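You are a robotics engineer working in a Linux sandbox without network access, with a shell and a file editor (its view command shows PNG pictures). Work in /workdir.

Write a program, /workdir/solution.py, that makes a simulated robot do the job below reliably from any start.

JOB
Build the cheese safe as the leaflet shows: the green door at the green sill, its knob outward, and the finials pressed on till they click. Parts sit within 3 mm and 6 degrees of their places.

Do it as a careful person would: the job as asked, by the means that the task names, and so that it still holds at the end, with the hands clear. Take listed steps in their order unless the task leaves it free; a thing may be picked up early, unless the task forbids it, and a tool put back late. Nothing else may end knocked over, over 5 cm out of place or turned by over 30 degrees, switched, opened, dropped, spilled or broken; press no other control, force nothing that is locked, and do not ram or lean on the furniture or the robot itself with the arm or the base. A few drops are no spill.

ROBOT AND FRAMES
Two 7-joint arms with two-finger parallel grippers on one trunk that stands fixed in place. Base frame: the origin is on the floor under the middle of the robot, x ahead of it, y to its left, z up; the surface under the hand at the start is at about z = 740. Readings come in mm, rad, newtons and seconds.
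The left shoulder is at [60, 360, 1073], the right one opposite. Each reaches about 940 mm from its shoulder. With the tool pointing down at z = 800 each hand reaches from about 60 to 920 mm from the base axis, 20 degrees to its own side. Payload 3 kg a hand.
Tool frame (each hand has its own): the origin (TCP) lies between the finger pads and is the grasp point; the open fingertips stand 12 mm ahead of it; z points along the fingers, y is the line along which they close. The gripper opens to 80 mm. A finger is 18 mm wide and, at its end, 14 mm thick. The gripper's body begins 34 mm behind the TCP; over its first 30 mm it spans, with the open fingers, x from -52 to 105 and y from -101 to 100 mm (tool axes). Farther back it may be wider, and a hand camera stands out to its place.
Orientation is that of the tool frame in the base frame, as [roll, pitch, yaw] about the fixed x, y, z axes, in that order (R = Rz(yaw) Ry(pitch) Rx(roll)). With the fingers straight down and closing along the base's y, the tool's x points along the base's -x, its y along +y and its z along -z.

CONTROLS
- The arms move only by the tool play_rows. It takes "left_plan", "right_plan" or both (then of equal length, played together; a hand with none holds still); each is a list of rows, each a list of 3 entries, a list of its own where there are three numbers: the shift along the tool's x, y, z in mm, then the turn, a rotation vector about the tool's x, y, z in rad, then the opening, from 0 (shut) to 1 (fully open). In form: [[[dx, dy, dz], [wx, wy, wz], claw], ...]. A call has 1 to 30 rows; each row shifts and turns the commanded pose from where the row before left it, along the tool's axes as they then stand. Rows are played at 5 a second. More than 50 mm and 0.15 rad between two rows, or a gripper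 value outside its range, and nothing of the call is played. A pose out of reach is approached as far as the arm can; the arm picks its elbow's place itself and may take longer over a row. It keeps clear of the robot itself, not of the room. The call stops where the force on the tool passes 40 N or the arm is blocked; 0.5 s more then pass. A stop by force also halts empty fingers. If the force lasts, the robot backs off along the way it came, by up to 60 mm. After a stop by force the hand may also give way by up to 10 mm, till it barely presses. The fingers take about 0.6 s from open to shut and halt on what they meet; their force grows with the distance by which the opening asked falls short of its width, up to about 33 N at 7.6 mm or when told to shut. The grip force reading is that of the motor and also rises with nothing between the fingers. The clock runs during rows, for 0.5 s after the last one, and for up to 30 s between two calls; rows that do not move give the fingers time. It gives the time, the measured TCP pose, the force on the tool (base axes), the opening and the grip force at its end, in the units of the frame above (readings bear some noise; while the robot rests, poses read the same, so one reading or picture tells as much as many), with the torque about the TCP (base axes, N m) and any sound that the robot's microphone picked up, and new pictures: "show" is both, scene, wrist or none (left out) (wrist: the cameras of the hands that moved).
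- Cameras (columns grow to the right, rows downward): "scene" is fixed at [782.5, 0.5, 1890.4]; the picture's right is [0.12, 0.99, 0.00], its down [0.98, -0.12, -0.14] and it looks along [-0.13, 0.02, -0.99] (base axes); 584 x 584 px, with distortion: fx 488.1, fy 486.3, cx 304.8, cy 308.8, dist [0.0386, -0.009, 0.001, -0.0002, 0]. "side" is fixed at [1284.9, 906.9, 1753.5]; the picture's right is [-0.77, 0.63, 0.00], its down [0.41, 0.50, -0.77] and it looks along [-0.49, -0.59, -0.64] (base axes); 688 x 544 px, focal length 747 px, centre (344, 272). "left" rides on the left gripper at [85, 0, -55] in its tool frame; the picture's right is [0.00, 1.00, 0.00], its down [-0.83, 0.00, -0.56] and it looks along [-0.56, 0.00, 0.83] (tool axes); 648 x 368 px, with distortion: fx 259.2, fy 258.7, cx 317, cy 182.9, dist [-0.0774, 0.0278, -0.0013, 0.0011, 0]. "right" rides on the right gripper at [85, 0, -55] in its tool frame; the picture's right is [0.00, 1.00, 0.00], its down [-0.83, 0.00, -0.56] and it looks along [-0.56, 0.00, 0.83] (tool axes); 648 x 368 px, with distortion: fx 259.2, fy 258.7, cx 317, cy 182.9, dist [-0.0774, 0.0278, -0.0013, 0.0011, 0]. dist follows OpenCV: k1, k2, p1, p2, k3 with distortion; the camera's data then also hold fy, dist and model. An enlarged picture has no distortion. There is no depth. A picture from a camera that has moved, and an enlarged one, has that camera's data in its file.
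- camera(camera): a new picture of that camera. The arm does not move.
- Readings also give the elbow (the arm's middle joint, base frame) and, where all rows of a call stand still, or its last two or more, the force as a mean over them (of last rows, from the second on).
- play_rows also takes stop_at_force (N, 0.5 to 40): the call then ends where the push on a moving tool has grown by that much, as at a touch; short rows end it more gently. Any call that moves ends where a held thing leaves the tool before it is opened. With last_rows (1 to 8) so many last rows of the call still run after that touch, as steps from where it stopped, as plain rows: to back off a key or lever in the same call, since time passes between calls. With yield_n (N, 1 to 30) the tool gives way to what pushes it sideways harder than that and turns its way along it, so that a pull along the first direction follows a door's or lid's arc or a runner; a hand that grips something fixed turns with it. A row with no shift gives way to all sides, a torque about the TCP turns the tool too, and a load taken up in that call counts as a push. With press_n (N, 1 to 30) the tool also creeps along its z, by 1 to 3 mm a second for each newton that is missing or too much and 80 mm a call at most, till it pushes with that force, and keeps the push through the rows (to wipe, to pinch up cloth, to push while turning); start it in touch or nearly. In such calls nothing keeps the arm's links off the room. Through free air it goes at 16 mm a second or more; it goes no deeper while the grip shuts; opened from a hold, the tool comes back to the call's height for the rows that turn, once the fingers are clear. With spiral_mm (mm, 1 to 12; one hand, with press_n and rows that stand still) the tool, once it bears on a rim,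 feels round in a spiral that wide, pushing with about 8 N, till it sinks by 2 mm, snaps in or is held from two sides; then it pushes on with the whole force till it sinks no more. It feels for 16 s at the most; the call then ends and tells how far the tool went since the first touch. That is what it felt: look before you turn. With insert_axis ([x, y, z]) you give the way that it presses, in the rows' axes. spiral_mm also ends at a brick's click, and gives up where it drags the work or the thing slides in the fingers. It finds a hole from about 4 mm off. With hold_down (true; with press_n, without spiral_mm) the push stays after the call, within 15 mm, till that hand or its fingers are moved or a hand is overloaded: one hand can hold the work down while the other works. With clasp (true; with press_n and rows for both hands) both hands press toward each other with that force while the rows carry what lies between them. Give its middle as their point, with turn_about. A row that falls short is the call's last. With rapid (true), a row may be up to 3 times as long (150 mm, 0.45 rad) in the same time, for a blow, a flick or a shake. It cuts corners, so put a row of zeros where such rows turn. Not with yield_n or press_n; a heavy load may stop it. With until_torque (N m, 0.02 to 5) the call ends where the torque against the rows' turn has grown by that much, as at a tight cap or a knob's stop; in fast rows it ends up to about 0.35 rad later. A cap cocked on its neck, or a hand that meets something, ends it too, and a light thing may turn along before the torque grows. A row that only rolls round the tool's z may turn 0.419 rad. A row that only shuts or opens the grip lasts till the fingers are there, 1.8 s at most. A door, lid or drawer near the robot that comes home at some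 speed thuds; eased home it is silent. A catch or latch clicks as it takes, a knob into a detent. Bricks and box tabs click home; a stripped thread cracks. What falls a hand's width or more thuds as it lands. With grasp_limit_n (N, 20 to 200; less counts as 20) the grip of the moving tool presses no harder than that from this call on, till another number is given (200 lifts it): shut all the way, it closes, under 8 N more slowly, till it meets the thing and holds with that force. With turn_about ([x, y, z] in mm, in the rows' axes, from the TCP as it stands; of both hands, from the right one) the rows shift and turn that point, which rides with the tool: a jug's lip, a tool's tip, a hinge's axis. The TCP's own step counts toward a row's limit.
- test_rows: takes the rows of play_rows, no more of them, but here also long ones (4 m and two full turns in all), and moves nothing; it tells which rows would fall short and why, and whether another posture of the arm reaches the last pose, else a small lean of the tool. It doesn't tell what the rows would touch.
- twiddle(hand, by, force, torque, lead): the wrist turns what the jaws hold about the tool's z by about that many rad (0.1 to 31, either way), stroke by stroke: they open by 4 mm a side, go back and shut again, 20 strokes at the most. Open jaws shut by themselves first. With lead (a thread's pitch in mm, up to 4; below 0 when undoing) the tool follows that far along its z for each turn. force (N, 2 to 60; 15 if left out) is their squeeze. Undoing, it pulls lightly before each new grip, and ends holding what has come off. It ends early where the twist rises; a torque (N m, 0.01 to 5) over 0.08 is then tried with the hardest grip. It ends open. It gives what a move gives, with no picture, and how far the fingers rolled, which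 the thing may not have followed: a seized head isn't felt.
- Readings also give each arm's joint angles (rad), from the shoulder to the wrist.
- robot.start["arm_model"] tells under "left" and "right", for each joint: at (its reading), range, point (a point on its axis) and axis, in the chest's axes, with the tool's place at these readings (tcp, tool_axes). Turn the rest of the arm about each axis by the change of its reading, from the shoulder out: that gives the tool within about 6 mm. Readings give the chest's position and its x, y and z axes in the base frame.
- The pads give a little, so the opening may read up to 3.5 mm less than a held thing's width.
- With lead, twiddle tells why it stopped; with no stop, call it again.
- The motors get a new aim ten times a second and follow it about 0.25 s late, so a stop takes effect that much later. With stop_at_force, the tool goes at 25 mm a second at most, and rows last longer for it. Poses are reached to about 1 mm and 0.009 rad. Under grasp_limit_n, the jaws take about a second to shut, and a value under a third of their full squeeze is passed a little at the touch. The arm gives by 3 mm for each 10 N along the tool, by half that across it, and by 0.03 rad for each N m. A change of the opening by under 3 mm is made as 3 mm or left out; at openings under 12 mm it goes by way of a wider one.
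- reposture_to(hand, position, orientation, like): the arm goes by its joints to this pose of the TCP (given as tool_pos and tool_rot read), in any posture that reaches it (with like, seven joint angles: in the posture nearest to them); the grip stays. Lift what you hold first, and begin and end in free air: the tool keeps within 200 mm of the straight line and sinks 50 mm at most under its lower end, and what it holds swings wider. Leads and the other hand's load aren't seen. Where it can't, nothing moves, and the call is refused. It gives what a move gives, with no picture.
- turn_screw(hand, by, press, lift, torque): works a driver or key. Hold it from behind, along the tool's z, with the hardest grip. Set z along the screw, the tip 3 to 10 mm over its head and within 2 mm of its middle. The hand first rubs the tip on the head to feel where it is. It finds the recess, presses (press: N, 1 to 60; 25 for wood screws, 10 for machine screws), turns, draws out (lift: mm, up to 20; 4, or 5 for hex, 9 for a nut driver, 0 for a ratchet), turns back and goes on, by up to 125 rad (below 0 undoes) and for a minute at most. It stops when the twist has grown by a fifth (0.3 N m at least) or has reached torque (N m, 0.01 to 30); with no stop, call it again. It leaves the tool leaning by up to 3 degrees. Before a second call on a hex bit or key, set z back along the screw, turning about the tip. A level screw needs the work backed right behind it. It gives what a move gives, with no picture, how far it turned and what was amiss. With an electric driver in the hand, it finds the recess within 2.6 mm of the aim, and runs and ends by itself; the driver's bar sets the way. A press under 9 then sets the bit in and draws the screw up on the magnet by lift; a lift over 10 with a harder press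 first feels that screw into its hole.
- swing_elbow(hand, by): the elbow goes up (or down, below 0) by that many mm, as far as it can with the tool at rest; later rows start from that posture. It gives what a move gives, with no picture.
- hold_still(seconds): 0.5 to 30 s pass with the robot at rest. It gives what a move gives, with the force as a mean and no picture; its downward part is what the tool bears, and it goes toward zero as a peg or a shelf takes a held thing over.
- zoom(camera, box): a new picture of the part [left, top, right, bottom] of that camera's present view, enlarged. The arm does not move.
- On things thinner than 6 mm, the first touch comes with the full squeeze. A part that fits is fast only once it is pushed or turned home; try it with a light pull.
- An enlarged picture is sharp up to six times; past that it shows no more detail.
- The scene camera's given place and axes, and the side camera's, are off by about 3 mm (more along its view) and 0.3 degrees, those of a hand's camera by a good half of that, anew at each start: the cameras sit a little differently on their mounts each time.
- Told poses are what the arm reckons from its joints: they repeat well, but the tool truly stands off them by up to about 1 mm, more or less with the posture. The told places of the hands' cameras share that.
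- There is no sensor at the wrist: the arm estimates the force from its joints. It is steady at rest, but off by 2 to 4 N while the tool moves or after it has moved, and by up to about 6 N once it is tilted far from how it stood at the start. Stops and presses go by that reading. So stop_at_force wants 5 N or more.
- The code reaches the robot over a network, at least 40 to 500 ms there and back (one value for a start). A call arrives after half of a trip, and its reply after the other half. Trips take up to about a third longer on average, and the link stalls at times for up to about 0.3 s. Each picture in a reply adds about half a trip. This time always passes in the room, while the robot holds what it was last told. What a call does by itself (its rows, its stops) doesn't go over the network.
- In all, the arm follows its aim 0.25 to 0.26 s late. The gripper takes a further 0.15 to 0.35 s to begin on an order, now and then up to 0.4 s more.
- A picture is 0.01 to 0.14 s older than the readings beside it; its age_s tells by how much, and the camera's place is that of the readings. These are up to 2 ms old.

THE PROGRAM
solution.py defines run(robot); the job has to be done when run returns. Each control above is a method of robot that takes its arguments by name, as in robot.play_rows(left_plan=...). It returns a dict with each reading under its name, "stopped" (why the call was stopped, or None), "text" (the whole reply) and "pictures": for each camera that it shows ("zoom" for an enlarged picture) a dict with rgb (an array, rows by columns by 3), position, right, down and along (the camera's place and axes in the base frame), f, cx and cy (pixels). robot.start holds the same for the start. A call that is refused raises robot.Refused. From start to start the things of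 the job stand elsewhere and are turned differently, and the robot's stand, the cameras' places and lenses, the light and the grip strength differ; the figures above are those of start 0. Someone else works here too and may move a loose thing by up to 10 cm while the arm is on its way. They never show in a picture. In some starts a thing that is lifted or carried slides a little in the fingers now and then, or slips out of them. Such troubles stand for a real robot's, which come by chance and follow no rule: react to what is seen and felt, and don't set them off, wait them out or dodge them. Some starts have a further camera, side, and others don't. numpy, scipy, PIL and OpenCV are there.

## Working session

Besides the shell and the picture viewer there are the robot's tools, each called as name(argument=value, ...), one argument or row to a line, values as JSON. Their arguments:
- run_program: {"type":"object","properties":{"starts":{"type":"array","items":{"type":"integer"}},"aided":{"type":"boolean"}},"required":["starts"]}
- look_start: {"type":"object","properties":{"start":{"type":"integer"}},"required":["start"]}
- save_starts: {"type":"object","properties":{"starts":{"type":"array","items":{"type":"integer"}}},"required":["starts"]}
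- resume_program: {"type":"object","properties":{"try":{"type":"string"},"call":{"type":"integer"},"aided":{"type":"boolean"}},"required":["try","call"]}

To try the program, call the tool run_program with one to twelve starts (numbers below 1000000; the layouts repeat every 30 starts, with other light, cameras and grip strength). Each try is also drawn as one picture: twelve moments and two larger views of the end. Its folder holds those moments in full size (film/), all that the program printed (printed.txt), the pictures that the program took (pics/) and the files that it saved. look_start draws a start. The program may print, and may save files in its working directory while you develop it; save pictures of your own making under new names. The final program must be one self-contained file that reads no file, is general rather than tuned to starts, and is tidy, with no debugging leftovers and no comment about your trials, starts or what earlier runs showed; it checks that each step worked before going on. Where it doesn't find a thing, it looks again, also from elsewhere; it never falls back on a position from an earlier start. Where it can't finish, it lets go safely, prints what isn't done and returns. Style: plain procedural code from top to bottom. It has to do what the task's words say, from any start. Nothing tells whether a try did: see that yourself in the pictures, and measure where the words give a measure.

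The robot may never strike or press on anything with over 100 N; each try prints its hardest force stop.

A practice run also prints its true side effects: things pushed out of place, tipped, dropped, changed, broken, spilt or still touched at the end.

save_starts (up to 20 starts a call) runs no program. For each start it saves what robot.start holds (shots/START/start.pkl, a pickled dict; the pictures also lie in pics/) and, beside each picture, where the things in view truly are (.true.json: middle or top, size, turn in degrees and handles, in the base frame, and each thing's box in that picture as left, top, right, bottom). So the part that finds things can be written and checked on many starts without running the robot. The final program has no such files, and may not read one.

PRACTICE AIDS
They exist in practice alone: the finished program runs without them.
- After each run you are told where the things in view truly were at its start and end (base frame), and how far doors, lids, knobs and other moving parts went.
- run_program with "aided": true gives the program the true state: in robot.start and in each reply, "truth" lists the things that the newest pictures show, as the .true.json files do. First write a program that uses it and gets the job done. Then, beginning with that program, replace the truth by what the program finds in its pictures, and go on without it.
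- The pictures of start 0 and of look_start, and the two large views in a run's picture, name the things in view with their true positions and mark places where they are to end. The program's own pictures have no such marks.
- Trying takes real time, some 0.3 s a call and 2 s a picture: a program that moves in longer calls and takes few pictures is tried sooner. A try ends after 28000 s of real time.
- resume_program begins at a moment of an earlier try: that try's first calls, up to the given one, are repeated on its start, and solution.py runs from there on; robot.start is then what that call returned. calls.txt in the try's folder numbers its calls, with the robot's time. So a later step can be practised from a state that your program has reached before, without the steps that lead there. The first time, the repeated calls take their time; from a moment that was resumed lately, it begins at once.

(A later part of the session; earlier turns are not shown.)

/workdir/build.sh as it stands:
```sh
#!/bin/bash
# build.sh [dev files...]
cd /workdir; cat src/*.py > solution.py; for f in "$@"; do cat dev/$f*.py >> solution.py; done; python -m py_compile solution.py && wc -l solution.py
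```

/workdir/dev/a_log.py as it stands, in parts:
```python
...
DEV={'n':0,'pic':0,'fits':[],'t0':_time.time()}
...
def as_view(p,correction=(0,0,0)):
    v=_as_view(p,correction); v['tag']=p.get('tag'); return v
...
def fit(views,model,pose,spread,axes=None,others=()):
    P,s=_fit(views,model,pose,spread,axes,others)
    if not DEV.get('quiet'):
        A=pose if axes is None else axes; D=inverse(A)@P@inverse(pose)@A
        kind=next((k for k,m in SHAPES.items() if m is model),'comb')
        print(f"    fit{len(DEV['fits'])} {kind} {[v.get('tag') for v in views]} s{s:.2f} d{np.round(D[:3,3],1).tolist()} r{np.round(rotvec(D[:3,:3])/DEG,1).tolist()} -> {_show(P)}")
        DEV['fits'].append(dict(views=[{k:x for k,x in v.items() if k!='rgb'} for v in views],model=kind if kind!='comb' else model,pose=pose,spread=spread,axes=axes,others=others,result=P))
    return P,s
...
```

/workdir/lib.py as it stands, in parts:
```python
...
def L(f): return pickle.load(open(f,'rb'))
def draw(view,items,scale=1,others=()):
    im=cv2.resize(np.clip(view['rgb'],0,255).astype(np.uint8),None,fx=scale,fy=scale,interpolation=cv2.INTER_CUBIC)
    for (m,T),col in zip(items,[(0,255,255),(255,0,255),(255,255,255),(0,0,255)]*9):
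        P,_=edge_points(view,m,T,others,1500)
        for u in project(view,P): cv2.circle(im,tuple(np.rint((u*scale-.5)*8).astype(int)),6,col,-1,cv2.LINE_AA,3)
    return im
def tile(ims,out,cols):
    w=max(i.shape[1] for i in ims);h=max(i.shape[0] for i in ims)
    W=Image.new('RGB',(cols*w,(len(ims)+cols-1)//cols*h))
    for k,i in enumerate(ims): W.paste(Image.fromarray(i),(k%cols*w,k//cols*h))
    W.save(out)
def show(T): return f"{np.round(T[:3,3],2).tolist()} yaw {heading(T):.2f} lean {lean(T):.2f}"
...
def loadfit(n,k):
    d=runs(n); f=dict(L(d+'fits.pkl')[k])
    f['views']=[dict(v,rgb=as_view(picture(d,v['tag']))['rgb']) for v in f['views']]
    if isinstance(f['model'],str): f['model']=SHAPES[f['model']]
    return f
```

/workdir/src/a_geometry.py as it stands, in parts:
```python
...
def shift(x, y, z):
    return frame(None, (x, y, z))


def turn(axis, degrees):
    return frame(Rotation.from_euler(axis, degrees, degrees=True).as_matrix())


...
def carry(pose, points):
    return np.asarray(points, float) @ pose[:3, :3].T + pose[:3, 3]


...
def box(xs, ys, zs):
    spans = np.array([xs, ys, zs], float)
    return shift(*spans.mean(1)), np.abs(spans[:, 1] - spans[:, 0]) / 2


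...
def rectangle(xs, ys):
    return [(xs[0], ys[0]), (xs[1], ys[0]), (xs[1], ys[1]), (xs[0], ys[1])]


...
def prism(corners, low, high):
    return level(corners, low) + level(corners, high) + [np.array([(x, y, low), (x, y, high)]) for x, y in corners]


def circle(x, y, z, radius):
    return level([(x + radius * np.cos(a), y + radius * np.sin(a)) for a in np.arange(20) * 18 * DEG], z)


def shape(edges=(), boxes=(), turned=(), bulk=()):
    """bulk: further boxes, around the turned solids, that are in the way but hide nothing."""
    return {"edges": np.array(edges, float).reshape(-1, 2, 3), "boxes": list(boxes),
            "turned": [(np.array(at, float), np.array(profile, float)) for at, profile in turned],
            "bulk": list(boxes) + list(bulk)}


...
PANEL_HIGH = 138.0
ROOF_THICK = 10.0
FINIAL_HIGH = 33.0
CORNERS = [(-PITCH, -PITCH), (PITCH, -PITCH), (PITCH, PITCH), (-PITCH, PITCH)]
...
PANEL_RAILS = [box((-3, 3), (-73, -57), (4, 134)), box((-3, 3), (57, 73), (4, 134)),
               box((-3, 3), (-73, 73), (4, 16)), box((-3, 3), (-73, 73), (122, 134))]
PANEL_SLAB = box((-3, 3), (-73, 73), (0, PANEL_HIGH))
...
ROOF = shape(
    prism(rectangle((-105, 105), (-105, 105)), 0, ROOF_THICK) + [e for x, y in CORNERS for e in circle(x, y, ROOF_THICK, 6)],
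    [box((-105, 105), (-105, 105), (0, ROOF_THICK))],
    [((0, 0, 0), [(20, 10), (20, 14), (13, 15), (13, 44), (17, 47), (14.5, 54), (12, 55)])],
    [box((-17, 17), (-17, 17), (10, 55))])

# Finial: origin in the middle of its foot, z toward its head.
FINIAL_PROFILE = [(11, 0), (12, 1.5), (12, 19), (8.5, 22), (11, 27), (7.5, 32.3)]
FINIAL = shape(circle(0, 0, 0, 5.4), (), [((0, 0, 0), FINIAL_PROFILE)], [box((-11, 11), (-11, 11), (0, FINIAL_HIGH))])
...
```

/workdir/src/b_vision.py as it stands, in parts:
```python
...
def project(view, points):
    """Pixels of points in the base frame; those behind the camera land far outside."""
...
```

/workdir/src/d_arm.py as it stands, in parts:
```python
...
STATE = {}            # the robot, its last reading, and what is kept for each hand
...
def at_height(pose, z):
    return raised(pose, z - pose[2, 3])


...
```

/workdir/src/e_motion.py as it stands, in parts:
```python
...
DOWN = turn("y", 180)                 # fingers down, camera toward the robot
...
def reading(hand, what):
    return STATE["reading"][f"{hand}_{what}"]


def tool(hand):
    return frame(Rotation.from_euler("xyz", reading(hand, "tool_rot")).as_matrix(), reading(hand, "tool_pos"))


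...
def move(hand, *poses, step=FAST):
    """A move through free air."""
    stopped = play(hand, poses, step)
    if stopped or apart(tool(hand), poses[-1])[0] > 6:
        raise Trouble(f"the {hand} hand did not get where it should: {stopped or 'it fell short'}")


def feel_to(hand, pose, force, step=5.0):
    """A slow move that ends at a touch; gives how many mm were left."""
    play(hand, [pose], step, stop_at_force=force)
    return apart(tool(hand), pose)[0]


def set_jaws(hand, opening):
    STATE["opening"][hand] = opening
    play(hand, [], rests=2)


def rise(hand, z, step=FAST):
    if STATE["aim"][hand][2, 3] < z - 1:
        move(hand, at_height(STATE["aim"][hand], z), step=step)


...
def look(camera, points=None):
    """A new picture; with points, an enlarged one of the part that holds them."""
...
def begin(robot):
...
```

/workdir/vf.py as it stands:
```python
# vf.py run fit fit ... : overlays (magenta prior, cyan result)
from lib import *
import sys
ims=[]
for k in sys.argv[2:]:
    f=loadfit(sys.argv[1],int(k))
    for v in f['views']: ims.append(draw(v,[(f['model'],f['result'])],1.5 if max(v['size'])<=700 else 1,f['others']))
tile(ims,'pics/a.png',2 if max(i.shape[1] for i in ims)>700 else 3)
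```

```bash
cd /workdir && head -n 92 runs/010_start0/printed.txt | cut -c1-210 | sed 's/, as far along as the tool got//'
```

```text
    fit0 comb [0] s0.79 d[0.3, 1.4, 1.3] r[0.0, -0.0, -0.0] -> [475.8, 220.2, 1085.4] y-180.0 l180.0
    fit1 comb [1] s0.73 d[1.7, 1.0, -0.8] r[-0.0, 0.0, 0.0] -> [526.8, -150.4, 1047.9] y-180.0 l180.0
#10 t11 plan post0: right c0.6 to 3 tilt 0/0 yaw 180/96 long 0 q[0.2, -0.1, 0.2, 2.2, 0.0, 1.0, -2.7]
    fit2 post [5] s0.48 d[-1.5, -1.1, -0.4] r[0.0, 0.0, 0.2] -> [513.5, -146.1, 765.6] y0.2 l0.0
    fit3 post [6] s0.78 d[0.6, 2.4, 0.6] r[0.5, 0.2, 0.1] -> [521.7, 119.4, 788.1] y-84.0 l0.4
    fit4 comb [6] s0.71 d[-2.7, 0.7, -0.3] r[-0.0, 0.0, -0.2] -> [609.3, 49.4, 763.7] y5.8 l0.0
miss [ 0.73  0.46 -1.03]
    #24 r [523.2, 123.0, 898.8] F[0.5, -0.5, -0.4] w23.8 {'stop_at_force': 8} | stopped in row 6 (right hand): TOUCH
left -0.7696773713619223
#26 t41 plan post1: right c0.5 to 1 tilt 0/0 yaw 180/-174 long 0 q[0.2, 0.1, 0.2, 2.0, -0.0, 1.1, -2.7]
    fit5 post [7] s0.55 d[-1.7, -1.3, -0.3] r[-0.0, 0.0, -0.2] -> [583.3, -146.3, 765.7] y89.8 l0.0
    fit6 post [8] s0.76 d[0.3, 0.7, -0.0] r[0.0, 0.1, 0.1] -> [696.7, -22.7, 787.6] y95.4 l0.1
    fit7 comb [8] s0.55 d[0.6, -2.3, -0.1] r[-0.0, 0.0, -0.0] -> [610.1, 47.2, 763.6] y5.7 l0.0
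miss [-0.22 -0.72 -0.82]
    #41 r [697.4, -23.5, 898.7] F[1.1, 0.9, -1.1] w23.4 {'stop_at_force': 8} | stopped in row 6 (right hand): TOUCH
left 0.01787485403201572
#43 t72 plan post2: right c0.8 to 0 tilt 0/0 yaw 180/6 long 0 q[0.2, 0.3, 0.2, 1.7, -0.0, 1.2, -2.8]
    fit8 post [9] s0.58 d[-1.2, -1.2, 0.1] r[-0.0, -0.0, -0.5] -> [653.8, -146.2, 766.1] y179.5 l0.0
    fit9 post [10] s0.73 d[0.9, 0.2, 0.8] r[0.2, 0.8, -0.4] -> [536.5, -40.1, 787.0] y6.1 l0.8
    fit10 comb [10] s0.54 d[1.7, 3.0, 0.3] r[-0.0, -0.0, 0.1] -> [611.4, 50.3, 763.9] y5.8 l0.0
miss [-0.63 -0.63 -0.57]
    #57 r [542.0, -37.4, 910.8] F[0.1, 1.0, -0.6] w23.8 {'stop_at_force': 8} | stopped in row 4 (right hand): TOUCH
left 11.370395765697822
    #58 r [542.7, -36.7, 910.6] F[0.5, -0.8, 4.9] w23.8 {'press_n': 10, 'spiral_mm': 4} | the right tool went since the first touch: [0.7, 0.4, -0.1]
left 11.17269188610237
    #59 r [543.3, -37.7, 910.6] F[0.6, 0.5, -1.1] w23.8 {'stop_at_force': 12} | stopped in row 3 (right hand): TOUCH
left 11.175858293483998
#61 t120 plan post3: right c1.3 to 2 tilt 15/15 yaw 90/-174 long 0 q[0.7, 0.6, -0.5, 1.3, 0.0, 1.4, -1.3]
    fit11 post [11] s0.58 d[-1.7, 0.3, 0.0] r[0.0, 0.0, -0.3] -> [723.3, -144.7, 766.0] y89.7 l0.0
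    fit12 post [12] s0.72 d[-0.7, 0.2, 0.4] r[0.1, -0.1, 0.3] -> [682.3, 138.2, 788.1] y-174.5 l0.3
    fit13 comb [12] s0.31 d[-2.2, -2.1, 0.5] r[0.0, 0.0, -0.1] -> [609.4, 48.0, 764.4] y5.7 l0.0
miss [-0.35 -1.01  0.22]
left -1.124501768043615
#78 t152 plan panel0: right c0.5 to 1 tilt 0/0 yaw 90/96 long 0 q[0.1, -0.3, 0.1, 2.4, 0.0, 1.0, -1.5]
    fit14 panel [13] s0.58 d[-1.5, 0.0, 0.2] r[-0.0, 0.0, -0.2] -> [513.5, -285.0, 752.2] y-0.2 l0.0
    fit15 panel [14] s0.69 d[0.8, 1.0, -0.1] r[0.0, 0.8, 0.0] -> [529.5, 37.2, 944.4] y5.6 l0.7
    fit16 comb [14] s0.53 d[-0.3, 1.8, -0.0] r[0.0, -0.0, 0.2] -> [608.9, 49.8, 764.3] y5.9 l0.0
miss [0.26 0.1  0.13]
    #93 r [534.3, 20.7, 896.8] F[0.5, -1.7, -1.4] w5.2 {'stop_at_force': 8} | stopped in row 7 (right hand): TOUCH
left 2.684854715961592
#95 t185 plan panel1: right c0.5 to 2 tilt 0/0 yaw 90/6 long 0 q[0.1, -0.1, 0.0, 2.1, 0.0, 1.1, -1.5]
    fit17 panel [15] s0.60 d[-1.4, -0.6, 1.7] r[0.0, 0.0, -0.2] -> [583.6, -285.6, 753.7] y-0.2 l0.0
    fit18 panel [16] s0.77 d[0.4, 0.8, 0.6] r[0.3, -0.4, 0.2] -> [617.8, -30.4, 944.2] y-84.7 l0.3
    fit19 comb [16] s0.48 d[3.2, -0.1, 0.4] r[0.0, -0.0, -0.1] -> [612.1, 50.1, 764.8] y5.7 l0.0
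miss [-0.69 -0.23 -0.16]
    #110 r [597.7, -31.9, 894.5] F[1.2, -0.7, -0.1] w5.2 {'stop_at_force': 8} | stopped in row 7 (right hand): TOUCH
left 0.4061084744150776
#112 t220 plan panel2: right c0.5 to 0 tilt 0/0 yaw 90/6 long 0 q[0.0, 0.1, 0.0, 1.9, -0.0, 1.1, -1.5]
    fit20 panel [17] s0.56 d[-1.5, -0.2, 0.3] r[-0.0, 0.0, -0.2] -> [653.5, -285.2, 752.3] y-0.2 l0.0
    fit21 panel [18] s0.77 d[0.6, 0.8, -0.2] r[-0.0, -0.5, -0.0] -> [603.7, 130.6, 945.3] y-84.0 l0.4
    fit22 comb [18] s0.49 d[0.2, 0.9, -1.7] r[0.0, -0.0, -0.4] -> [612.3, 51.0, 763.1] y5.4 l0.0
miss [0.56 0.38 0.08]
    #127 r [584.7, 128.3, 893.9] F[0.5, 0.2, -0.9] w5.6 {'stop_at_force': 8} | stopped in row 7 (right hand): TOUCH
left 2.516558512317488
#129 t256 plan door: right c0.6 to 0 tilt 0/0 yaw 90/95 long 0 q[0.0, 0.4, 0.0, 1.6, -0.0, 1.2, -1.5]
    fit23 door [19] s0.64 d[-1.7, 0.3, -0.3] r[-0.0, -0.0, -0.1] -> [723.3, -284.7, 751.7] y-0.1 l0.0
    fit24 door [20] s0.77 d[0.6, 1.1, 0.1] r[0.1, 0.7, 0.2] -> [691.5, 55.5, 943.1] y5.3 l0.8
    fit25 comb [20] s0.57 d[-2.5, 0.2, 0.6] r[0.0, 0.0, 0.1] -> [609.8, 51.0, 763.7] y5.5 l0.0
miss [-1.34  0.01 -0.01]
left -0.1742122285562573
#147 t291 plan roof: left c0.7 to 0 tilt 15/15 yaw -3/5 long 0 q[0.0, 0.1, 0.0, 1.9, 0.0, 1.4, 0.0]
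    fit26 roof [21] s0.65 d[-0.0, -0.7, 1.0] r[-0.0, 0.0, 0.3] -> [593.0, 313.3, 763.0] y-2.7 l0.0
    fit27 roof [22] s0.53 d[0.2, -0.1, 0.3] r[0.2, 0.1, -0.0] -> [609.4, 50.3, 944.1] y5.7 l0.4
miss [-0.06 -0.42 -0.57]
    #162 l [610.7, 51.2, 937.6] F[-0.4, -0.3, -2.5] w25.9 {'stop_at_force': 8} | stopped in row 9 (left hand): TOUCH
left 1.3671403137673224
#164 t322 plan finial0: left c1.9 to 2 tilt 20/20 yaw -123/-115 long 0 q[0.0, 0.6, 0.1, 1.2, 0.2, 1.5, -2.0]
    fit28 finial [23] s0.55 d[1.6, 1.7, -1.3] r[-0.0, -0.0, 0.0] -> [738.6, 218.7, 750.7] y87.0 l0.0
    fit29 finial [24] s0.59 d[-3.1, -1.1, 2.2] r[0.4, 0.1, -0.0] -> [685.5, 138.4, 942.1] y-114.9 l0.6
    fit30 comb [24] s0.56 d[2.0, -0.3, 0.9] r[-0.0, 0.0, 0.0] -> [611.8, 50.9, 764.6] y5.5 l0.0
miss [-0.73  0.26  1.02]
    #179 l [681.2, 136.5, 934.6] F[-0.5, 1.7, 0.6] w22.8 {'stop_at_force': 8} | stopped in row 6 (left hand): TOUCH
left 0.6780908130310763
#181 t356 plan finial1: left c0.9 to 3 tilt 0/0 yaw -63/-55 long 0 q[-0.4, 0.5, 0.6, 1.5, -0.3, 1.3, -0.8]
    fit31 finial [25] s0.59 d[-0.3, 1.2, -1.3] r[-0.0, 0.0, 0.0] -> [739.7, 278.2, 750.7] y87.0 l0.0
    fit32 finial [26] s0.68 d[-0.3, -0.9, 0.8] r[-0.2, -2.5, 0.0] -> [524.1, 122.9, 944.0] y-54.3 l2.4
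    fit33 comb [26] s0.65 d[1.4, -0.8, 1.1] r[0.0, 0.0, 0.2] -> [613.2, 50.2, 765.7] y5.7 l0.0
miss [ 0.43 -0.75 -0.69]
    #196 l [524.9, 121.4, 932.9] F[-1.7, 1.2, -0.7] w22.8 {'stop_at_force': 8} | heard: snap / stopped in row 7 (left hand): TOUCH
left -1.2161776485417022
#198 t390 plan finial2: left c0.9 to 0 tilt 0/0 yaw -123/-114 long 0 q[0.0, 0.4, 0.0, 1.5, -0.0, 1.2, -2.1]
    fit34 finial [27] s0.56 d[0.6, 1.8, -1.5] r[-0.0, 0.0, 0.0] -> [743.6, 338.8, 750.5] y87.0 l0.0
    fit35 finial [28] s0.66 d[-2.8, -0.9, 0.7] r[0.2, -2.2, -0.0] -> [544.7, -35.9, 944.9] y-114.4 l2.3
    fit36 comb [28] s0.46 d[-0.8, -1.1, -1.7] r[-0.0, -0.0, -0.3] -> [612.5, 49.0, 764.0] y5.4 l0.0
miss [-0.55  0.28  0.24]
left -1.7310784474383354
#214 t421 plan finial3: left c1.1 to 1 tilt 0/0 yaw -3/5 long 0 q[-0.0, 0.4, -0.0, 1.5, 0.0, 1.2, -0.1]
    fit37 finial [29] s0.58 d[-0.7, -0.2, -1.2] r[0.0, 0.0, -0.0] -> [744.3, 396.8, 750.8] y87.0 l0.0
    fit38 finial [30] s0.57 d[-1.3, 1.0, 0.8] r[-0.3, -2.4, 0.0] -> [700.9, -24.1, 943.3] y5.4 l2.4
    fit39 comb [30] s0.48 d[-0.4, 0.6, -1.2] r[-0.0, 0.0, 0.5] -> [612.0, 49.6, 762.8] y5.9 l0.0
miss [-0.21 -0.61 -0.19]
    #228 l [699.6, -21.4, 935.1] F[0.2, 0.1, 0.4] w22.4 {'stop_at_force': 8} | stopped in row 7 (left hand): TOUCH
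```

View /workdir/runs/010_start0/film.png

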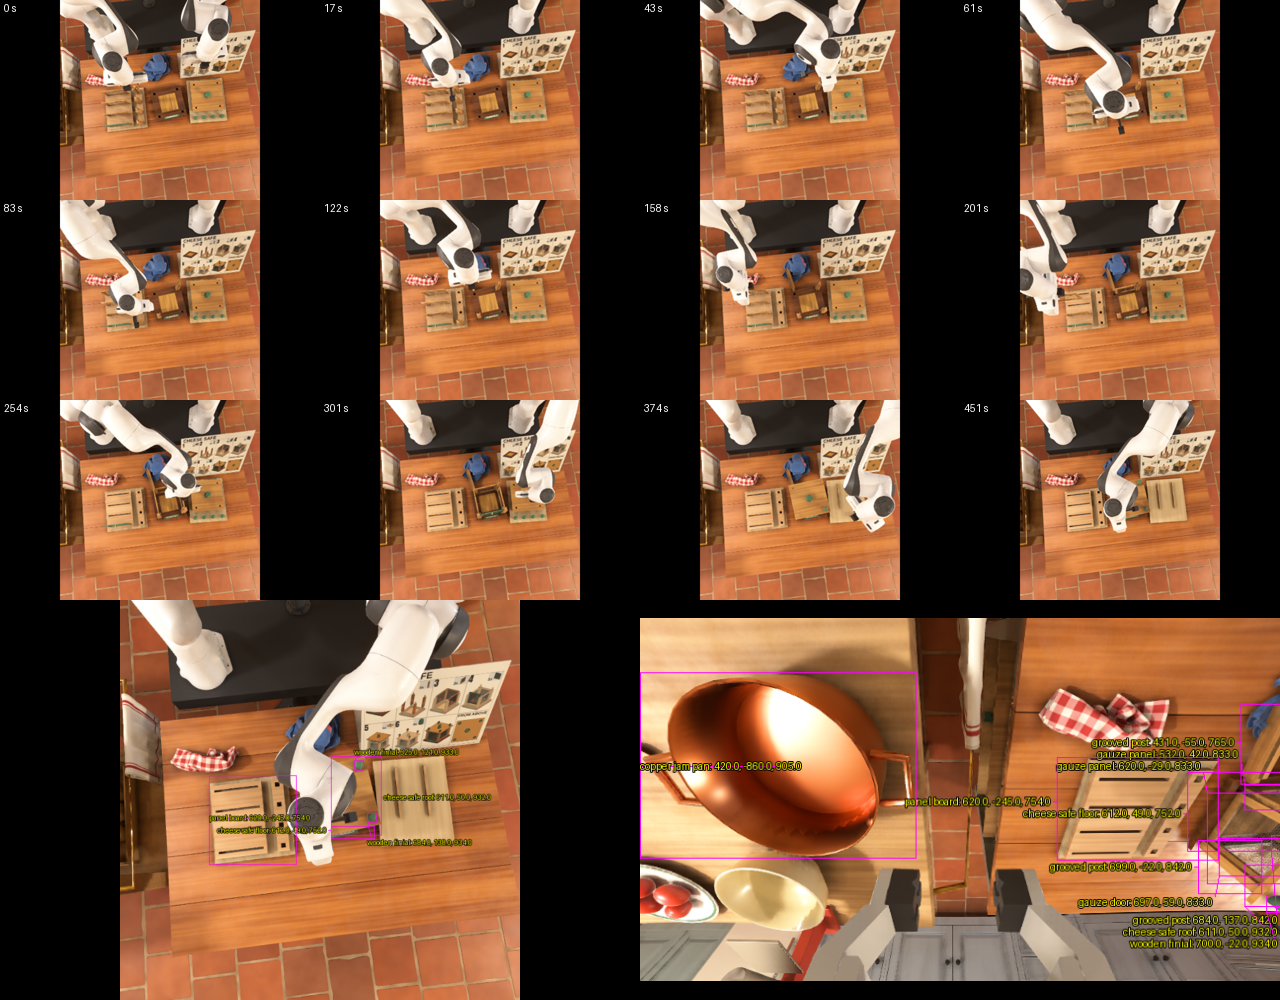

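```bash
cd /workdir && python vf.py 10 9 10 12 13 29 30
```

```text
(no output)
```

View /workdir/pics/a.png

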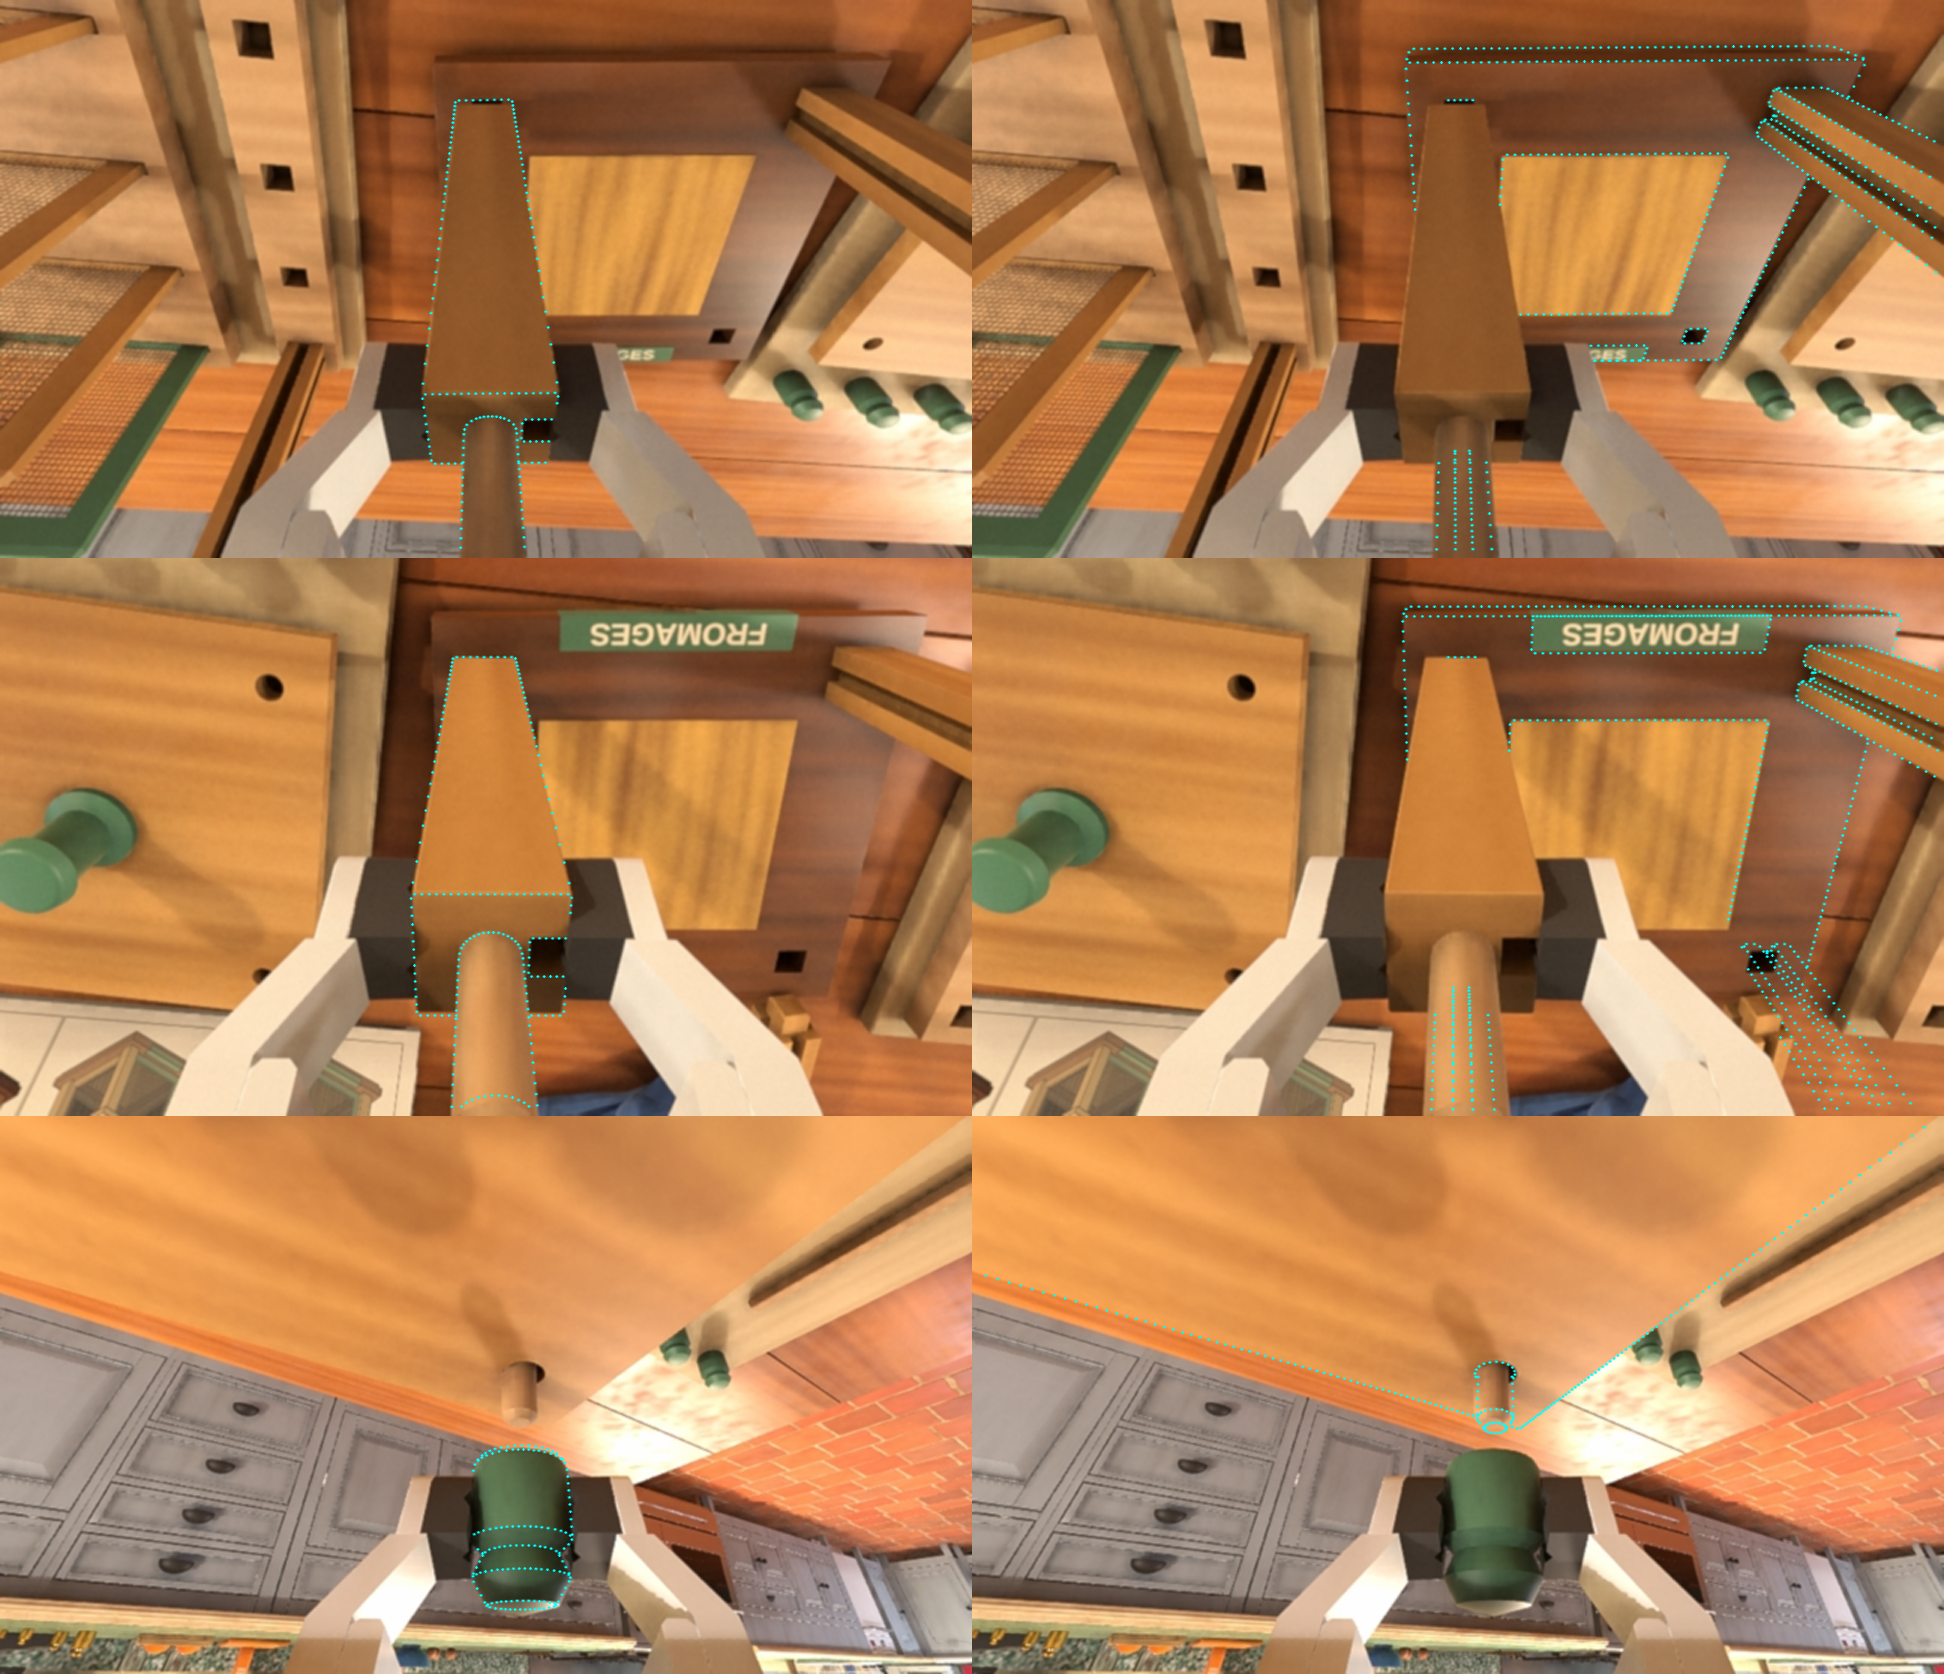

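```bash
cd /workdir && cat > t6.py <<'EOF'
from lib import *
from scipy.optimize import minimize
# roof thickness
f=loadfit(10,26); v2=as_view(L('runs/008_start6/knob.pkl')); v3=as_view(L('runs/004_start0/l2.pkl'))
for th in (9,10,11,12,13,14):
    m=shape(prism(rectangle((-105,105),(-105,105)),0,th)+[e for x,y in CORNERS for e in circle(x,y,th,6)],[box((-105,105),(-105,105),(0,th))])
    o=[]
    for v,T in ((f['views'][0],f['result']),(v2,shift(589,347,762)@turn('z',3)),(v3,shift(593,314,762)@turn('z',-3))):
        P,s=fit([v],m,T,(5,5,3,0,0,2)); o.append(f"{s:.2f} z{P[2,3]:.1f}")
    print(th,o)
ims=[]
for k in (26,31,34,32,38):
    f=loadfit(10,k); v=f['views'][0]
    im=draw(v,[(f['model'],f['result'])],2,f['others']); c=project(v,carry(f['result'],[0,0,28 if k==26 else 16]))*2
    x,y=int(max(c[0]-230,0)),int(np.clip(c[1]-230,0,im.shape[0]-460)); ims.append(im[y:y+460,x:x+460])
v=v2; P,s=fit([v],ROOF,shift(589,347,762)@turn('z',3),(5,5,3,0,0,2)); ims.append(draw(v,[(ROOF,P)],1)[:460,100:560])
tile(ims,'pics/a.png',3)
EOF
python t6.py
```

```text
9 ['0.67 z764.0', '0.63 z763.9', '0.74 z762.3']
10 ['0.67 z763.0', '0.63 z763.1', '0.74 z761.4']
11 ['0.67 z762.0', '0.81 z762.7', '0.74 z760.4']
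12 ['0.67 z761.0', '0.73 z760.5', '0.74 z759.4']
13 ['0.67 z760.0', '0.64 z760.2', '0.74 z758.4']
14 ['0.56 z763.7', '0.64 z759.4', '0.68 z764.3']
```

View /workdir/pics/a.png

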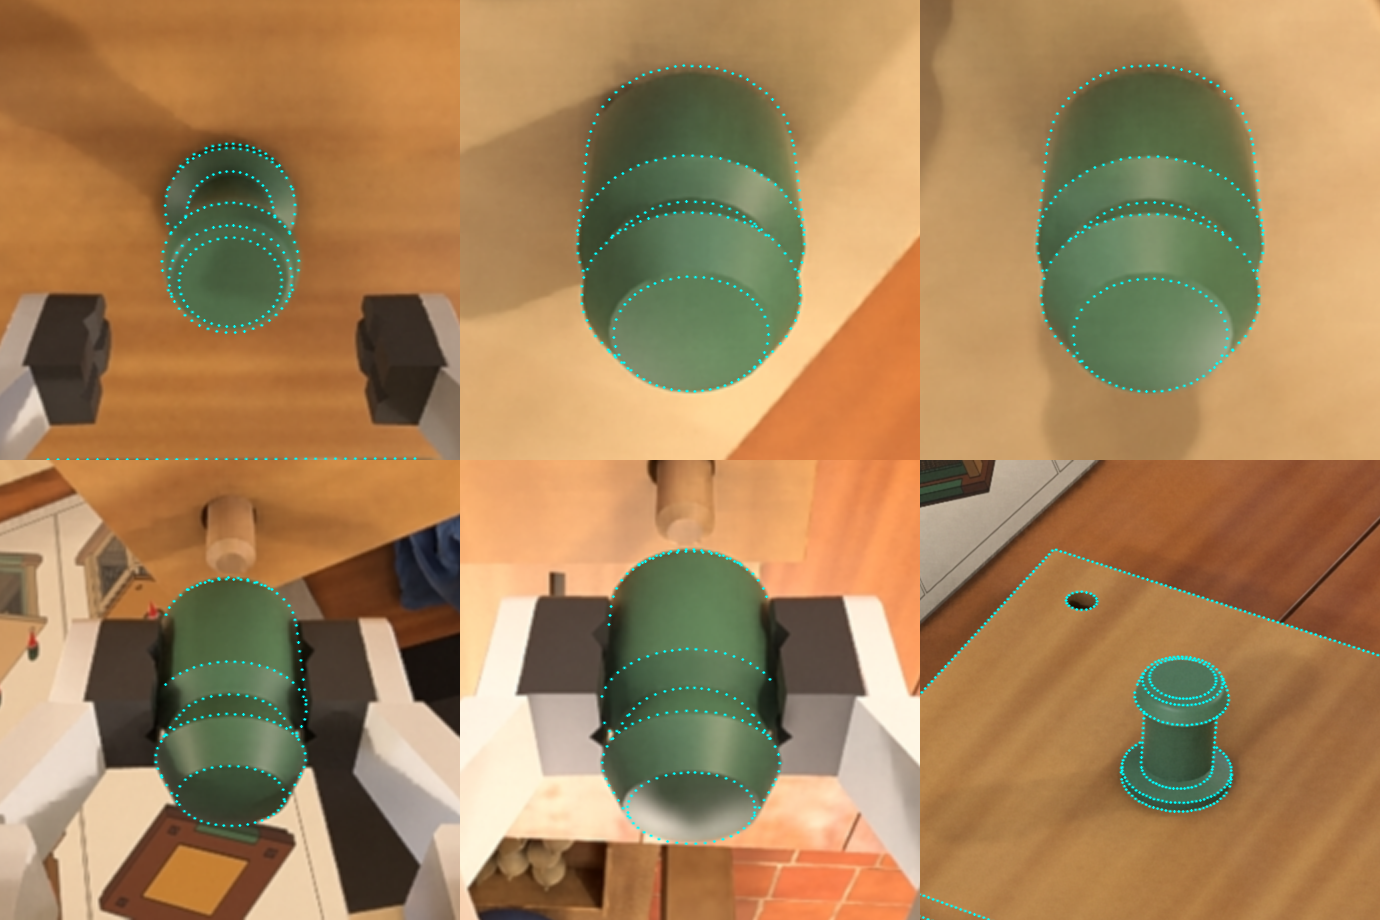

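```bash
cd /workdir && cat > t6.py <<'EOF'
from lib import *
F=[loadfit(10,k) for k in (28,31,34,37,29,32,35,38)]
for n in ('f1z','f2z'):
    F.append(dict(views=[as_view(L('runs/008_start6/'+n+'.pkl'))],result=shift(752,286,764)@turn('z',42)@turn('y',90)@shift(0,0,-16.5),others=()))
    F[-1]['result']=fit(F[-1]['views'],FINIAL,F[-1]['result'],(5,5,5,8,8,0))[0]
def model(p): return shape(circle(0,0,0,p[0]),(),[((0,0,0),[(p[1],0),(12,p[2]),(12,p[3]),(p[4],p[5]),(p[6],p[7]),(p[8],p[9])])])
def score(p,pr=False):
    m=model(p); t=0
    for k,f in enumerate(F):
        P,s=fit(f['views'],m,f['result'],(1.5,1.5,1.5,0 if k<4 else 2,0 if k<4 else 2,0),None,f['others']); t+=s
        if pr: print(round(s,2),show(P))
    return t/len(F)
p=np.array([5.4,11,1.5,18,8.5,21,11,26,7.8,31.2]); best=score(p); print(best)
for step in (0.6,0.3):
    for i in range(len(p)):
        for d in (step,-step):
            ok=False
            while True:
                q=p.copy(); q[i]+=d
                if q[2]<0.2: break
                s=score(q)
                if s>best+0.001: p,best,ok=q,s,True
                else: break
            if ok: break
    print(p.round(1),best)
score(p,True)
EOF
time python t6.py
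```

```text
0.6473643844148766
[ 5.4 11.   1.5 18.   9.1 21.  11.  26.   7.8 31.2] 0.677918944146515
[ 5.4 11.   1.5 18.   9.1 21.  11.  26.   8.1 31.2] 0.7032670164120486
0.76 [737.94, 217.8, 750.88] yaw 87.00 lean 0.00
0.74 [740.15, 277.4, 750.5] yaw 87.00 lean 0.00
0.77 [743.12, 337.98, 750.32] yaw 87.00 lean 0.00
0.76 [745.23, 396.79, 750.62] yaw 87.00 lean 0.00
0.65 [685.48, 138.46, 943.18] yaw -114.94 lean 0.82
0.74 [525.09, 122.53, 944.79] yaw -54.29 lean 0.09
0.73 [543.97, -36.47, 945.74] yaw -114.40 lean 0.62
0.73 [700.86, -23.07, 943.99] yaw 5.41 lean 0.20
0.66 [739.03, 276.08, 764.47] yaw -137.56 lean 90.10
0.51 [741.14, 275.76, 756.92] yaw 41.67 lean 89.46
real	0m18.640s
user	0m35.796s
sys	0m0.475s
```

```bash
cd /workdir && python - <<'EOF'
p='src/a_geometry.py'; s=open(p).read()
s=s.replace("[(11, 0), (12, 1.5), (12, 19), (8.5, 22), (11, 27), (7.5, 32.3)]","[(11, 0), (12, 1.5), (12, 18), (9.1, 21), (11, 26), (8.1, 31.2)]")
s=s.replace("ROOF_THICK = 10.0","ROOF_THICK = 11.0").replace("[(20, 10), (20, 14), (13, 15),","[(20, 11), (20, 15), (13, 15.5),").replace("(-17, 17), (10, 55))","(-17, 17), (11, 55))")
s=s.replace('''box((-3, 3), (-73, 73), (122, 134))]''','''box((-3, 3), (-73, 73), (122, 134)), box((-0.4, 0.4), (-60, 60), (14, 124))]''')
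open(p,'w').write(s)
EOF
cat > dev/x_press.py <<'EOF'
def _run(robot):
    begin(robot); h='left'
    rise(h,1000); set_jaws(h,0)
    for x,y in ((700,-22),(684,138),(525,121)):
        P=shift(x,y,975)@DOWN
        move(h,at_height(P,1000),P)
        for F in (5,10,15,20,28,36):
            feel_to(h,at_height(P,950),F,2)
            print(F,tool(h)[:3,3],reading(h,'force'),'heard' in STATE['reading']['text'])
        look('side'); print([(t['centre'],t['foot_top_z']) for t in DEV['truth'] if 'finial' in t['name'] or 'roof' in t['name']])
        rise(h,1000)
    print({k:v for k,v in STATE['reading'].items() if k not in('text','pictures','truth') and not k.startswith(('left','right'))})
EOF
./build.sh a x_press; tail -1 runs/010_start0/calls.txt
```

```text
964 solution.py
230 450.7 s play_rows
```

resume_program(
  try="010_start0",
  call=230,
  aided=true,
)

```text
start 0: the program ran to its end; ended at 503 s after 29 calls; force stops 3, the hardest at 43 N; side effects: none; picture: runs/011_start0/film.png
truly, at the start (base frame, mm): cheese safe floor middle [612.0, 49.0, 752.0], turned 96.0 degrees; grooved post middle [725.0, -145.0, 844.0], turned 90.0 degrees; grooved post middle [655.0, -145.0, 844.0], turned 180.0 degrees; grooved post middle [585.0, -145.0, 844.0], turned 90.0 degrees; grooved post middle [515.0, -145.0, 844.0], turned 0.0 degrees; gauze door middle [731.0, -285.0, 821.0], turned 90.0 degrees; gauze panel middle [655.0, -285.0, 821.0], turned 90.0 degrees; gauze panel middle [585.0, -285.0, 821.0], turned 90.0 degrees; gauze panel middle [515.0, -285.0, 821.0], turned 90.0 degrees; cheese safe roof middle [593.0, 314.0, 789.0], turned 87.0 degrees; wooden finial middle [737.0, 217.0, 768.0], turned 87.0 degrees; wooden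 finial middle [740.0, 277.0, 768.0], turned 87.0 degrees; wooden finial middle [743.0, 337.0, 768.0], turned 87.0 degrees; wooden finial middle [745.0, 397.0, 768.0], turned 87.0 degrees; panel board middle [620.0, -245.0, 754.0], turned 90.0 degrees; leaflet middle [350.0, 365.0, 873.0], turned 90.0 degrees
truly, at the end (base frame, mm): cheese safe floor middle [612.0, 49.0, 752.0], turned 96.0 degrees; grooved post middle [684.0, 137.0, 842.0], turned -175.0 degrees; grooved post middle [431.0, -55.0, 765.0], turned -118.0 degrees; grooved post middle [700.0, -22.0, 842.0], turned 96.0 degrees; grooved post middle [524.0, 121.0, 842.0], turned -82.0 degrees; gauze door middle [697.0, 57.0, 833.0], turned 95.0 degrees; gauze panel middle [604.0, 130.0, 833.0], turned 6.0 degrees; gauze panel middle [620.0, -29.0, 833.0], turned 5.0 degrees; gauze panel middle [533.0, 41.0, 833.0], turned 96.0 degrees; cheese safe roof middle [612.0, 50.0, 931.0], turned 96.0 degrees; wooden finial middle [684.0, 137.0, 933.0], turned -116.0 degrees; wooden finial middle [524.0, 121.0, 933.0], turned -54.0 degrees; wooden finial middle [538.0, -39.0, 932.0], turned -114.0 degrees; wooden finial middle [700.0, -22.0, 933.0], turned 27.0 degrees; blue t-shirt middle [347.0, 3.0, 769.0], its own corners (two of the hem, then the upper outer ends) [[269.0, 0.0, 741.0], [341.0, 7.0, 741.0], [393.0, -95.0, 741.0], [293.0, 81.0, 741.0]], the middle of its top edge [433.0, -20.0, 745.0], 21% lying open; roof board middle [623.0, 312.0, 751.0], turned 87.0 degrees
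ded pose is now the measured one
36 [687.1 137.2 961.4] [0.3, 1.2, 3.7] False
[([612.0, 50.0, 932.0], [904.0, 959.0]), ([684.0, 137.0, 933.0], [916.0, 949.0]), ([524.0, 121.0, 933.0], [916.0, 949.0]), ([538.0, -39.0, 932.0], [916.0, 949.0]), ([700.0, -23.0, 933.0], [916.0, 949.0]), ([623.0, 312.0, 751.0], [740.0, 762.0])]
    #20 l [686.6, 137.1, 999.4] F[0.2, 0.6, -0.6] w0.0 {} | stops so far: 2, the hardest at 43 N
    #21 l [524.8, 121.6, 974.5] F[-1.4, 0.5, -0.5] w0.0 {} | stops so far: 2, the hardest at 43 N
    #22 l [524.9, 120.9, 961.5] F[0.0, -0.3, -0.1] w0.0 {'stop_at_force': 5} | stops so far: 2, the hardest at 43 N / stopped in row 10 (left hand): TOUCH, as far along as the tool got
5 [524.9 120.9 961.5] [0.0, -0.3, -0.1] False
    #23 l [525.3, 120.5, 961.5] F[0.3, -0.3, -0.4] w0.0 {'stop_at_force': 10} | stops so far: 2, the hardest at 43 N / stopped in row 4 (left hand): TOUCH, as far along as the tool got
10 [525.3 120.5 961.5] [0.3, -0.3, -0.4] False
    #24 l [525.4, 120.8, 961.5] F[-0.1, -0.6, 1.2] w0.0 {'stop_at_force': 15} | stops so far: 2, the hardest at 43 N / stopped in row 6 (left hand): TOUCH, as far along as the tool got
15 [525.4 120.8 961.5] [-0.1, -0.6, 1.2] False
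    #25 l [526.6, 120.4, 961.5] F[-0.8, 0.6, 0.9] w0.0 {'stop_at_force': 20} | stops so far: 2, the hardest at 43 N / stopped in row 7 (left hand): TOUCH, as far along as the tool got
20 [526.6 120.4 961.5] [-0.8, 0.6, 0.9] False
    #26 l [526.5, 120.3, 961.4] F[-1.3, 0.9, 21.7] w0.0 {'stop_at_force': 28} | stops so far: 2, the hardest at 43 N
28 [526.5 120.3 961.4] [-1.3, 0.9, 21.7] False
    #27 l [527.3, 119.8, 961.6] F[-0.3, -0.3, 2.8] w0.0 {'stop_at_force': 36} | stops so far: 3, the hardest at 43 N / stopped in row 7 (left hand): the force on the tool passed its limit at 41 N (the readings are from after the stop); the commanded pose is now the measured one
36 [527.3 119.8 961.6] [-0.3, -0.3, 2.8] False
[([612.0, 50.0, 932.0], [904.0, 959.0]), ([684.0, 137.0, 933.0], [916.0, 949.0]), ([524.0, 121.0, 933.0], [916.0, 949.0]), ([538.0, -39.0, 932.0], [916.0, 949.0]), ([700.0, -22.0, 933.0], [916.0, 949.0]), ([623.0, 312.0, 751.0], [740.0, 762.0])]
    #29 l [527.3, 119.8, 999.4] F[0.2, 0.3, 0.2] w0.0 {} | stops so far: 3, the hardest at 43 N
{'stopped': None, 'time': 502.8, 'chest position': [-0.1, 0.0, 1073.0], 'chest axes': [[1.0, 0.0, -0.0001], [0.0, 1.0, 0.0], [0.0001, 0.0, 1.0]], 'stops so far': '3, the hardest at 43 N'}
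calls 29 sim 502.8 real 585 corr {}
```

```bash
cd /workdir && head -n 36 runs/011_start0/printed.txt | grep -v '^[0-9]' | cut -c1-200 | sed 's/, as far along as the tool got//'
```

```text
    #4 l [700.7, -22.6, 962.5] F[-0.3, 0.8, 0.4] w0.0 {'stop_at_force': 5} | stopped in row 10 (left hand): TOUCH
    #5 l [700.9, -22.7, 962.6] F[-1.0, 0.8, 0.0] w0.0 {'stop_at_force': 10} | stopped in row 5 (left hand): TOUCH
    #6 l [700.9, -22.5, 962.6] F[-0.3, 0.7, 0.0] w0.0 {'stop_at_force': 15} | stopped in row 8 (left hand): TOUCH
    #8 l [701.3, -22.8, 961.3] F[-1.3, 0.9, 35.7] w0.0 {'stop_at_force': 28} | heard: snap
    #9 l [702.5, -23.2, 961.4] F[-0.7, 0.4, 3.6] w10.1 {'stop_at_force': 36} | stops so far: 1, the hardest at 43 N / stopped in row 4 (left hand): the force on the tool passed its limit at 43 N (the 
[([612.0, 48.0, 932.0], [902.0, 961.0]), ([684.0, 135.0, 934.0], [918.0, 951.0]), ([525.0, 120.0, 933.0], [916.0, 949.0]), ([538.0, -41.0, 931.0], [915.0, 948.0]), ([700.0, -26.0, 933.0], [916.0, 950.
    #11 l [702.0, -23.2, 1000.2] F[0.1, 0.8, -0.1] w0.0 {} | stops so far: 1, the hardest at 43 N
    #12 l [683.8, 138.1, 973.8] F[-0.7, 0.4, -0.8] w0.0 {} | stops so far: 1, the hardest at 43 N
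    #13 l [683.7, 138.2, 962.6] F[-0.8, 0.6, 0.4] w0.0 {'stop_at_force': 5} | stops so far: 1, the hardest at 43 N / stopped in row 9 (left hand): TOUCH
    #14 l [684.1, 137.5, 961.6] F[-0.2, 0.4, 0.2] w0.0 {'stop_at_force': 10} | heard: snap / stops so far: 1, the hardest at 43 N / stopped in row 5 (left hand): TOUCH
    #15 l [684.7, 138.3, 961.4] F[-0.7, 0.3, 1.5] w0.0 {'stop_at_force': 15} | stops so far: 1, the hardest at 43 N / stopped in row 7 (left hand): TOUCH
    #16 l [685.9, 137.5, 961.5] F[-1.9, 0.8, 20.3] w0.0 {'stop_at_force': 20} | stops so far: 1, the hardest at 43 N
    #17 l [685.6, 137.4, 961.3] F[-1.1, 1.7, 38.0] w0.0 {'stop_at_force': 28} | stops so far: 1, the hardest at 43 N
    #18 l [687.1, 137.2, 961.4] F[0.3, 1.2, 3.7] w0.0 {'stop_at_force': 36} | stops so far: 2, the hardest at 43 N / stopped in row 3 (left hand): the force on the tool passed its limit at 42 N (the r
[([612.0, 50.0, 932.0], [904.0, 959.0]), ([684.0, 137.0, 933.0], [916.0, 949.0]), ([524.0, 121.0, 933.0], [916.0, 949.0]), ([538.0, -39.0, 932.0], [916.0, 949.0]), ([700.0, -23.0, 933.0], [916.0, 949.
    #20 l [686.6, 137.1, 999.4] F[0.2, 0.6, -0.6] w0.0 {} | stops so far: 2, the hardest at 43 N
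    #21 l [524.8, 121.6, 974.5] F[-1.4, 0.5, -0.5] w0.0 {} | stops so far: 2, the hardest at 43 N
    #22 l [524.9, 120.9, 961.5] F[0.0, -0.3, -0.1] w0.0 {'stop_at_force': 5} | stops so far: 2, the hardest at 43 N / stopped in row 10 (left hand): TOUCH
    #23 l [525.3, 120.5, 961.5] F[0.3, -0.3, -0.4] w0.0 {'stop_at_force': 10} | stops so far: 2, the hardest at 43 N / stopped in row 4 (left hand): TOUCH
    #24 l [525.4, 120.8, 961.5] F[-0.1, -0.6, 1.2] w0.0 {'stop_at_force': 15} | stops so far: 2, the hardest at 43 N / stopped in row 6 (left hand): TOUCH
    #25 l [526.6, 120.4, 961.5] F[-0.8, 0.6, 0.9] w0.0 {'stop_at_force': 20} | stops so far: 2, the hardest at 43 N / stopped in row 7 (left hand): TOUCH
```

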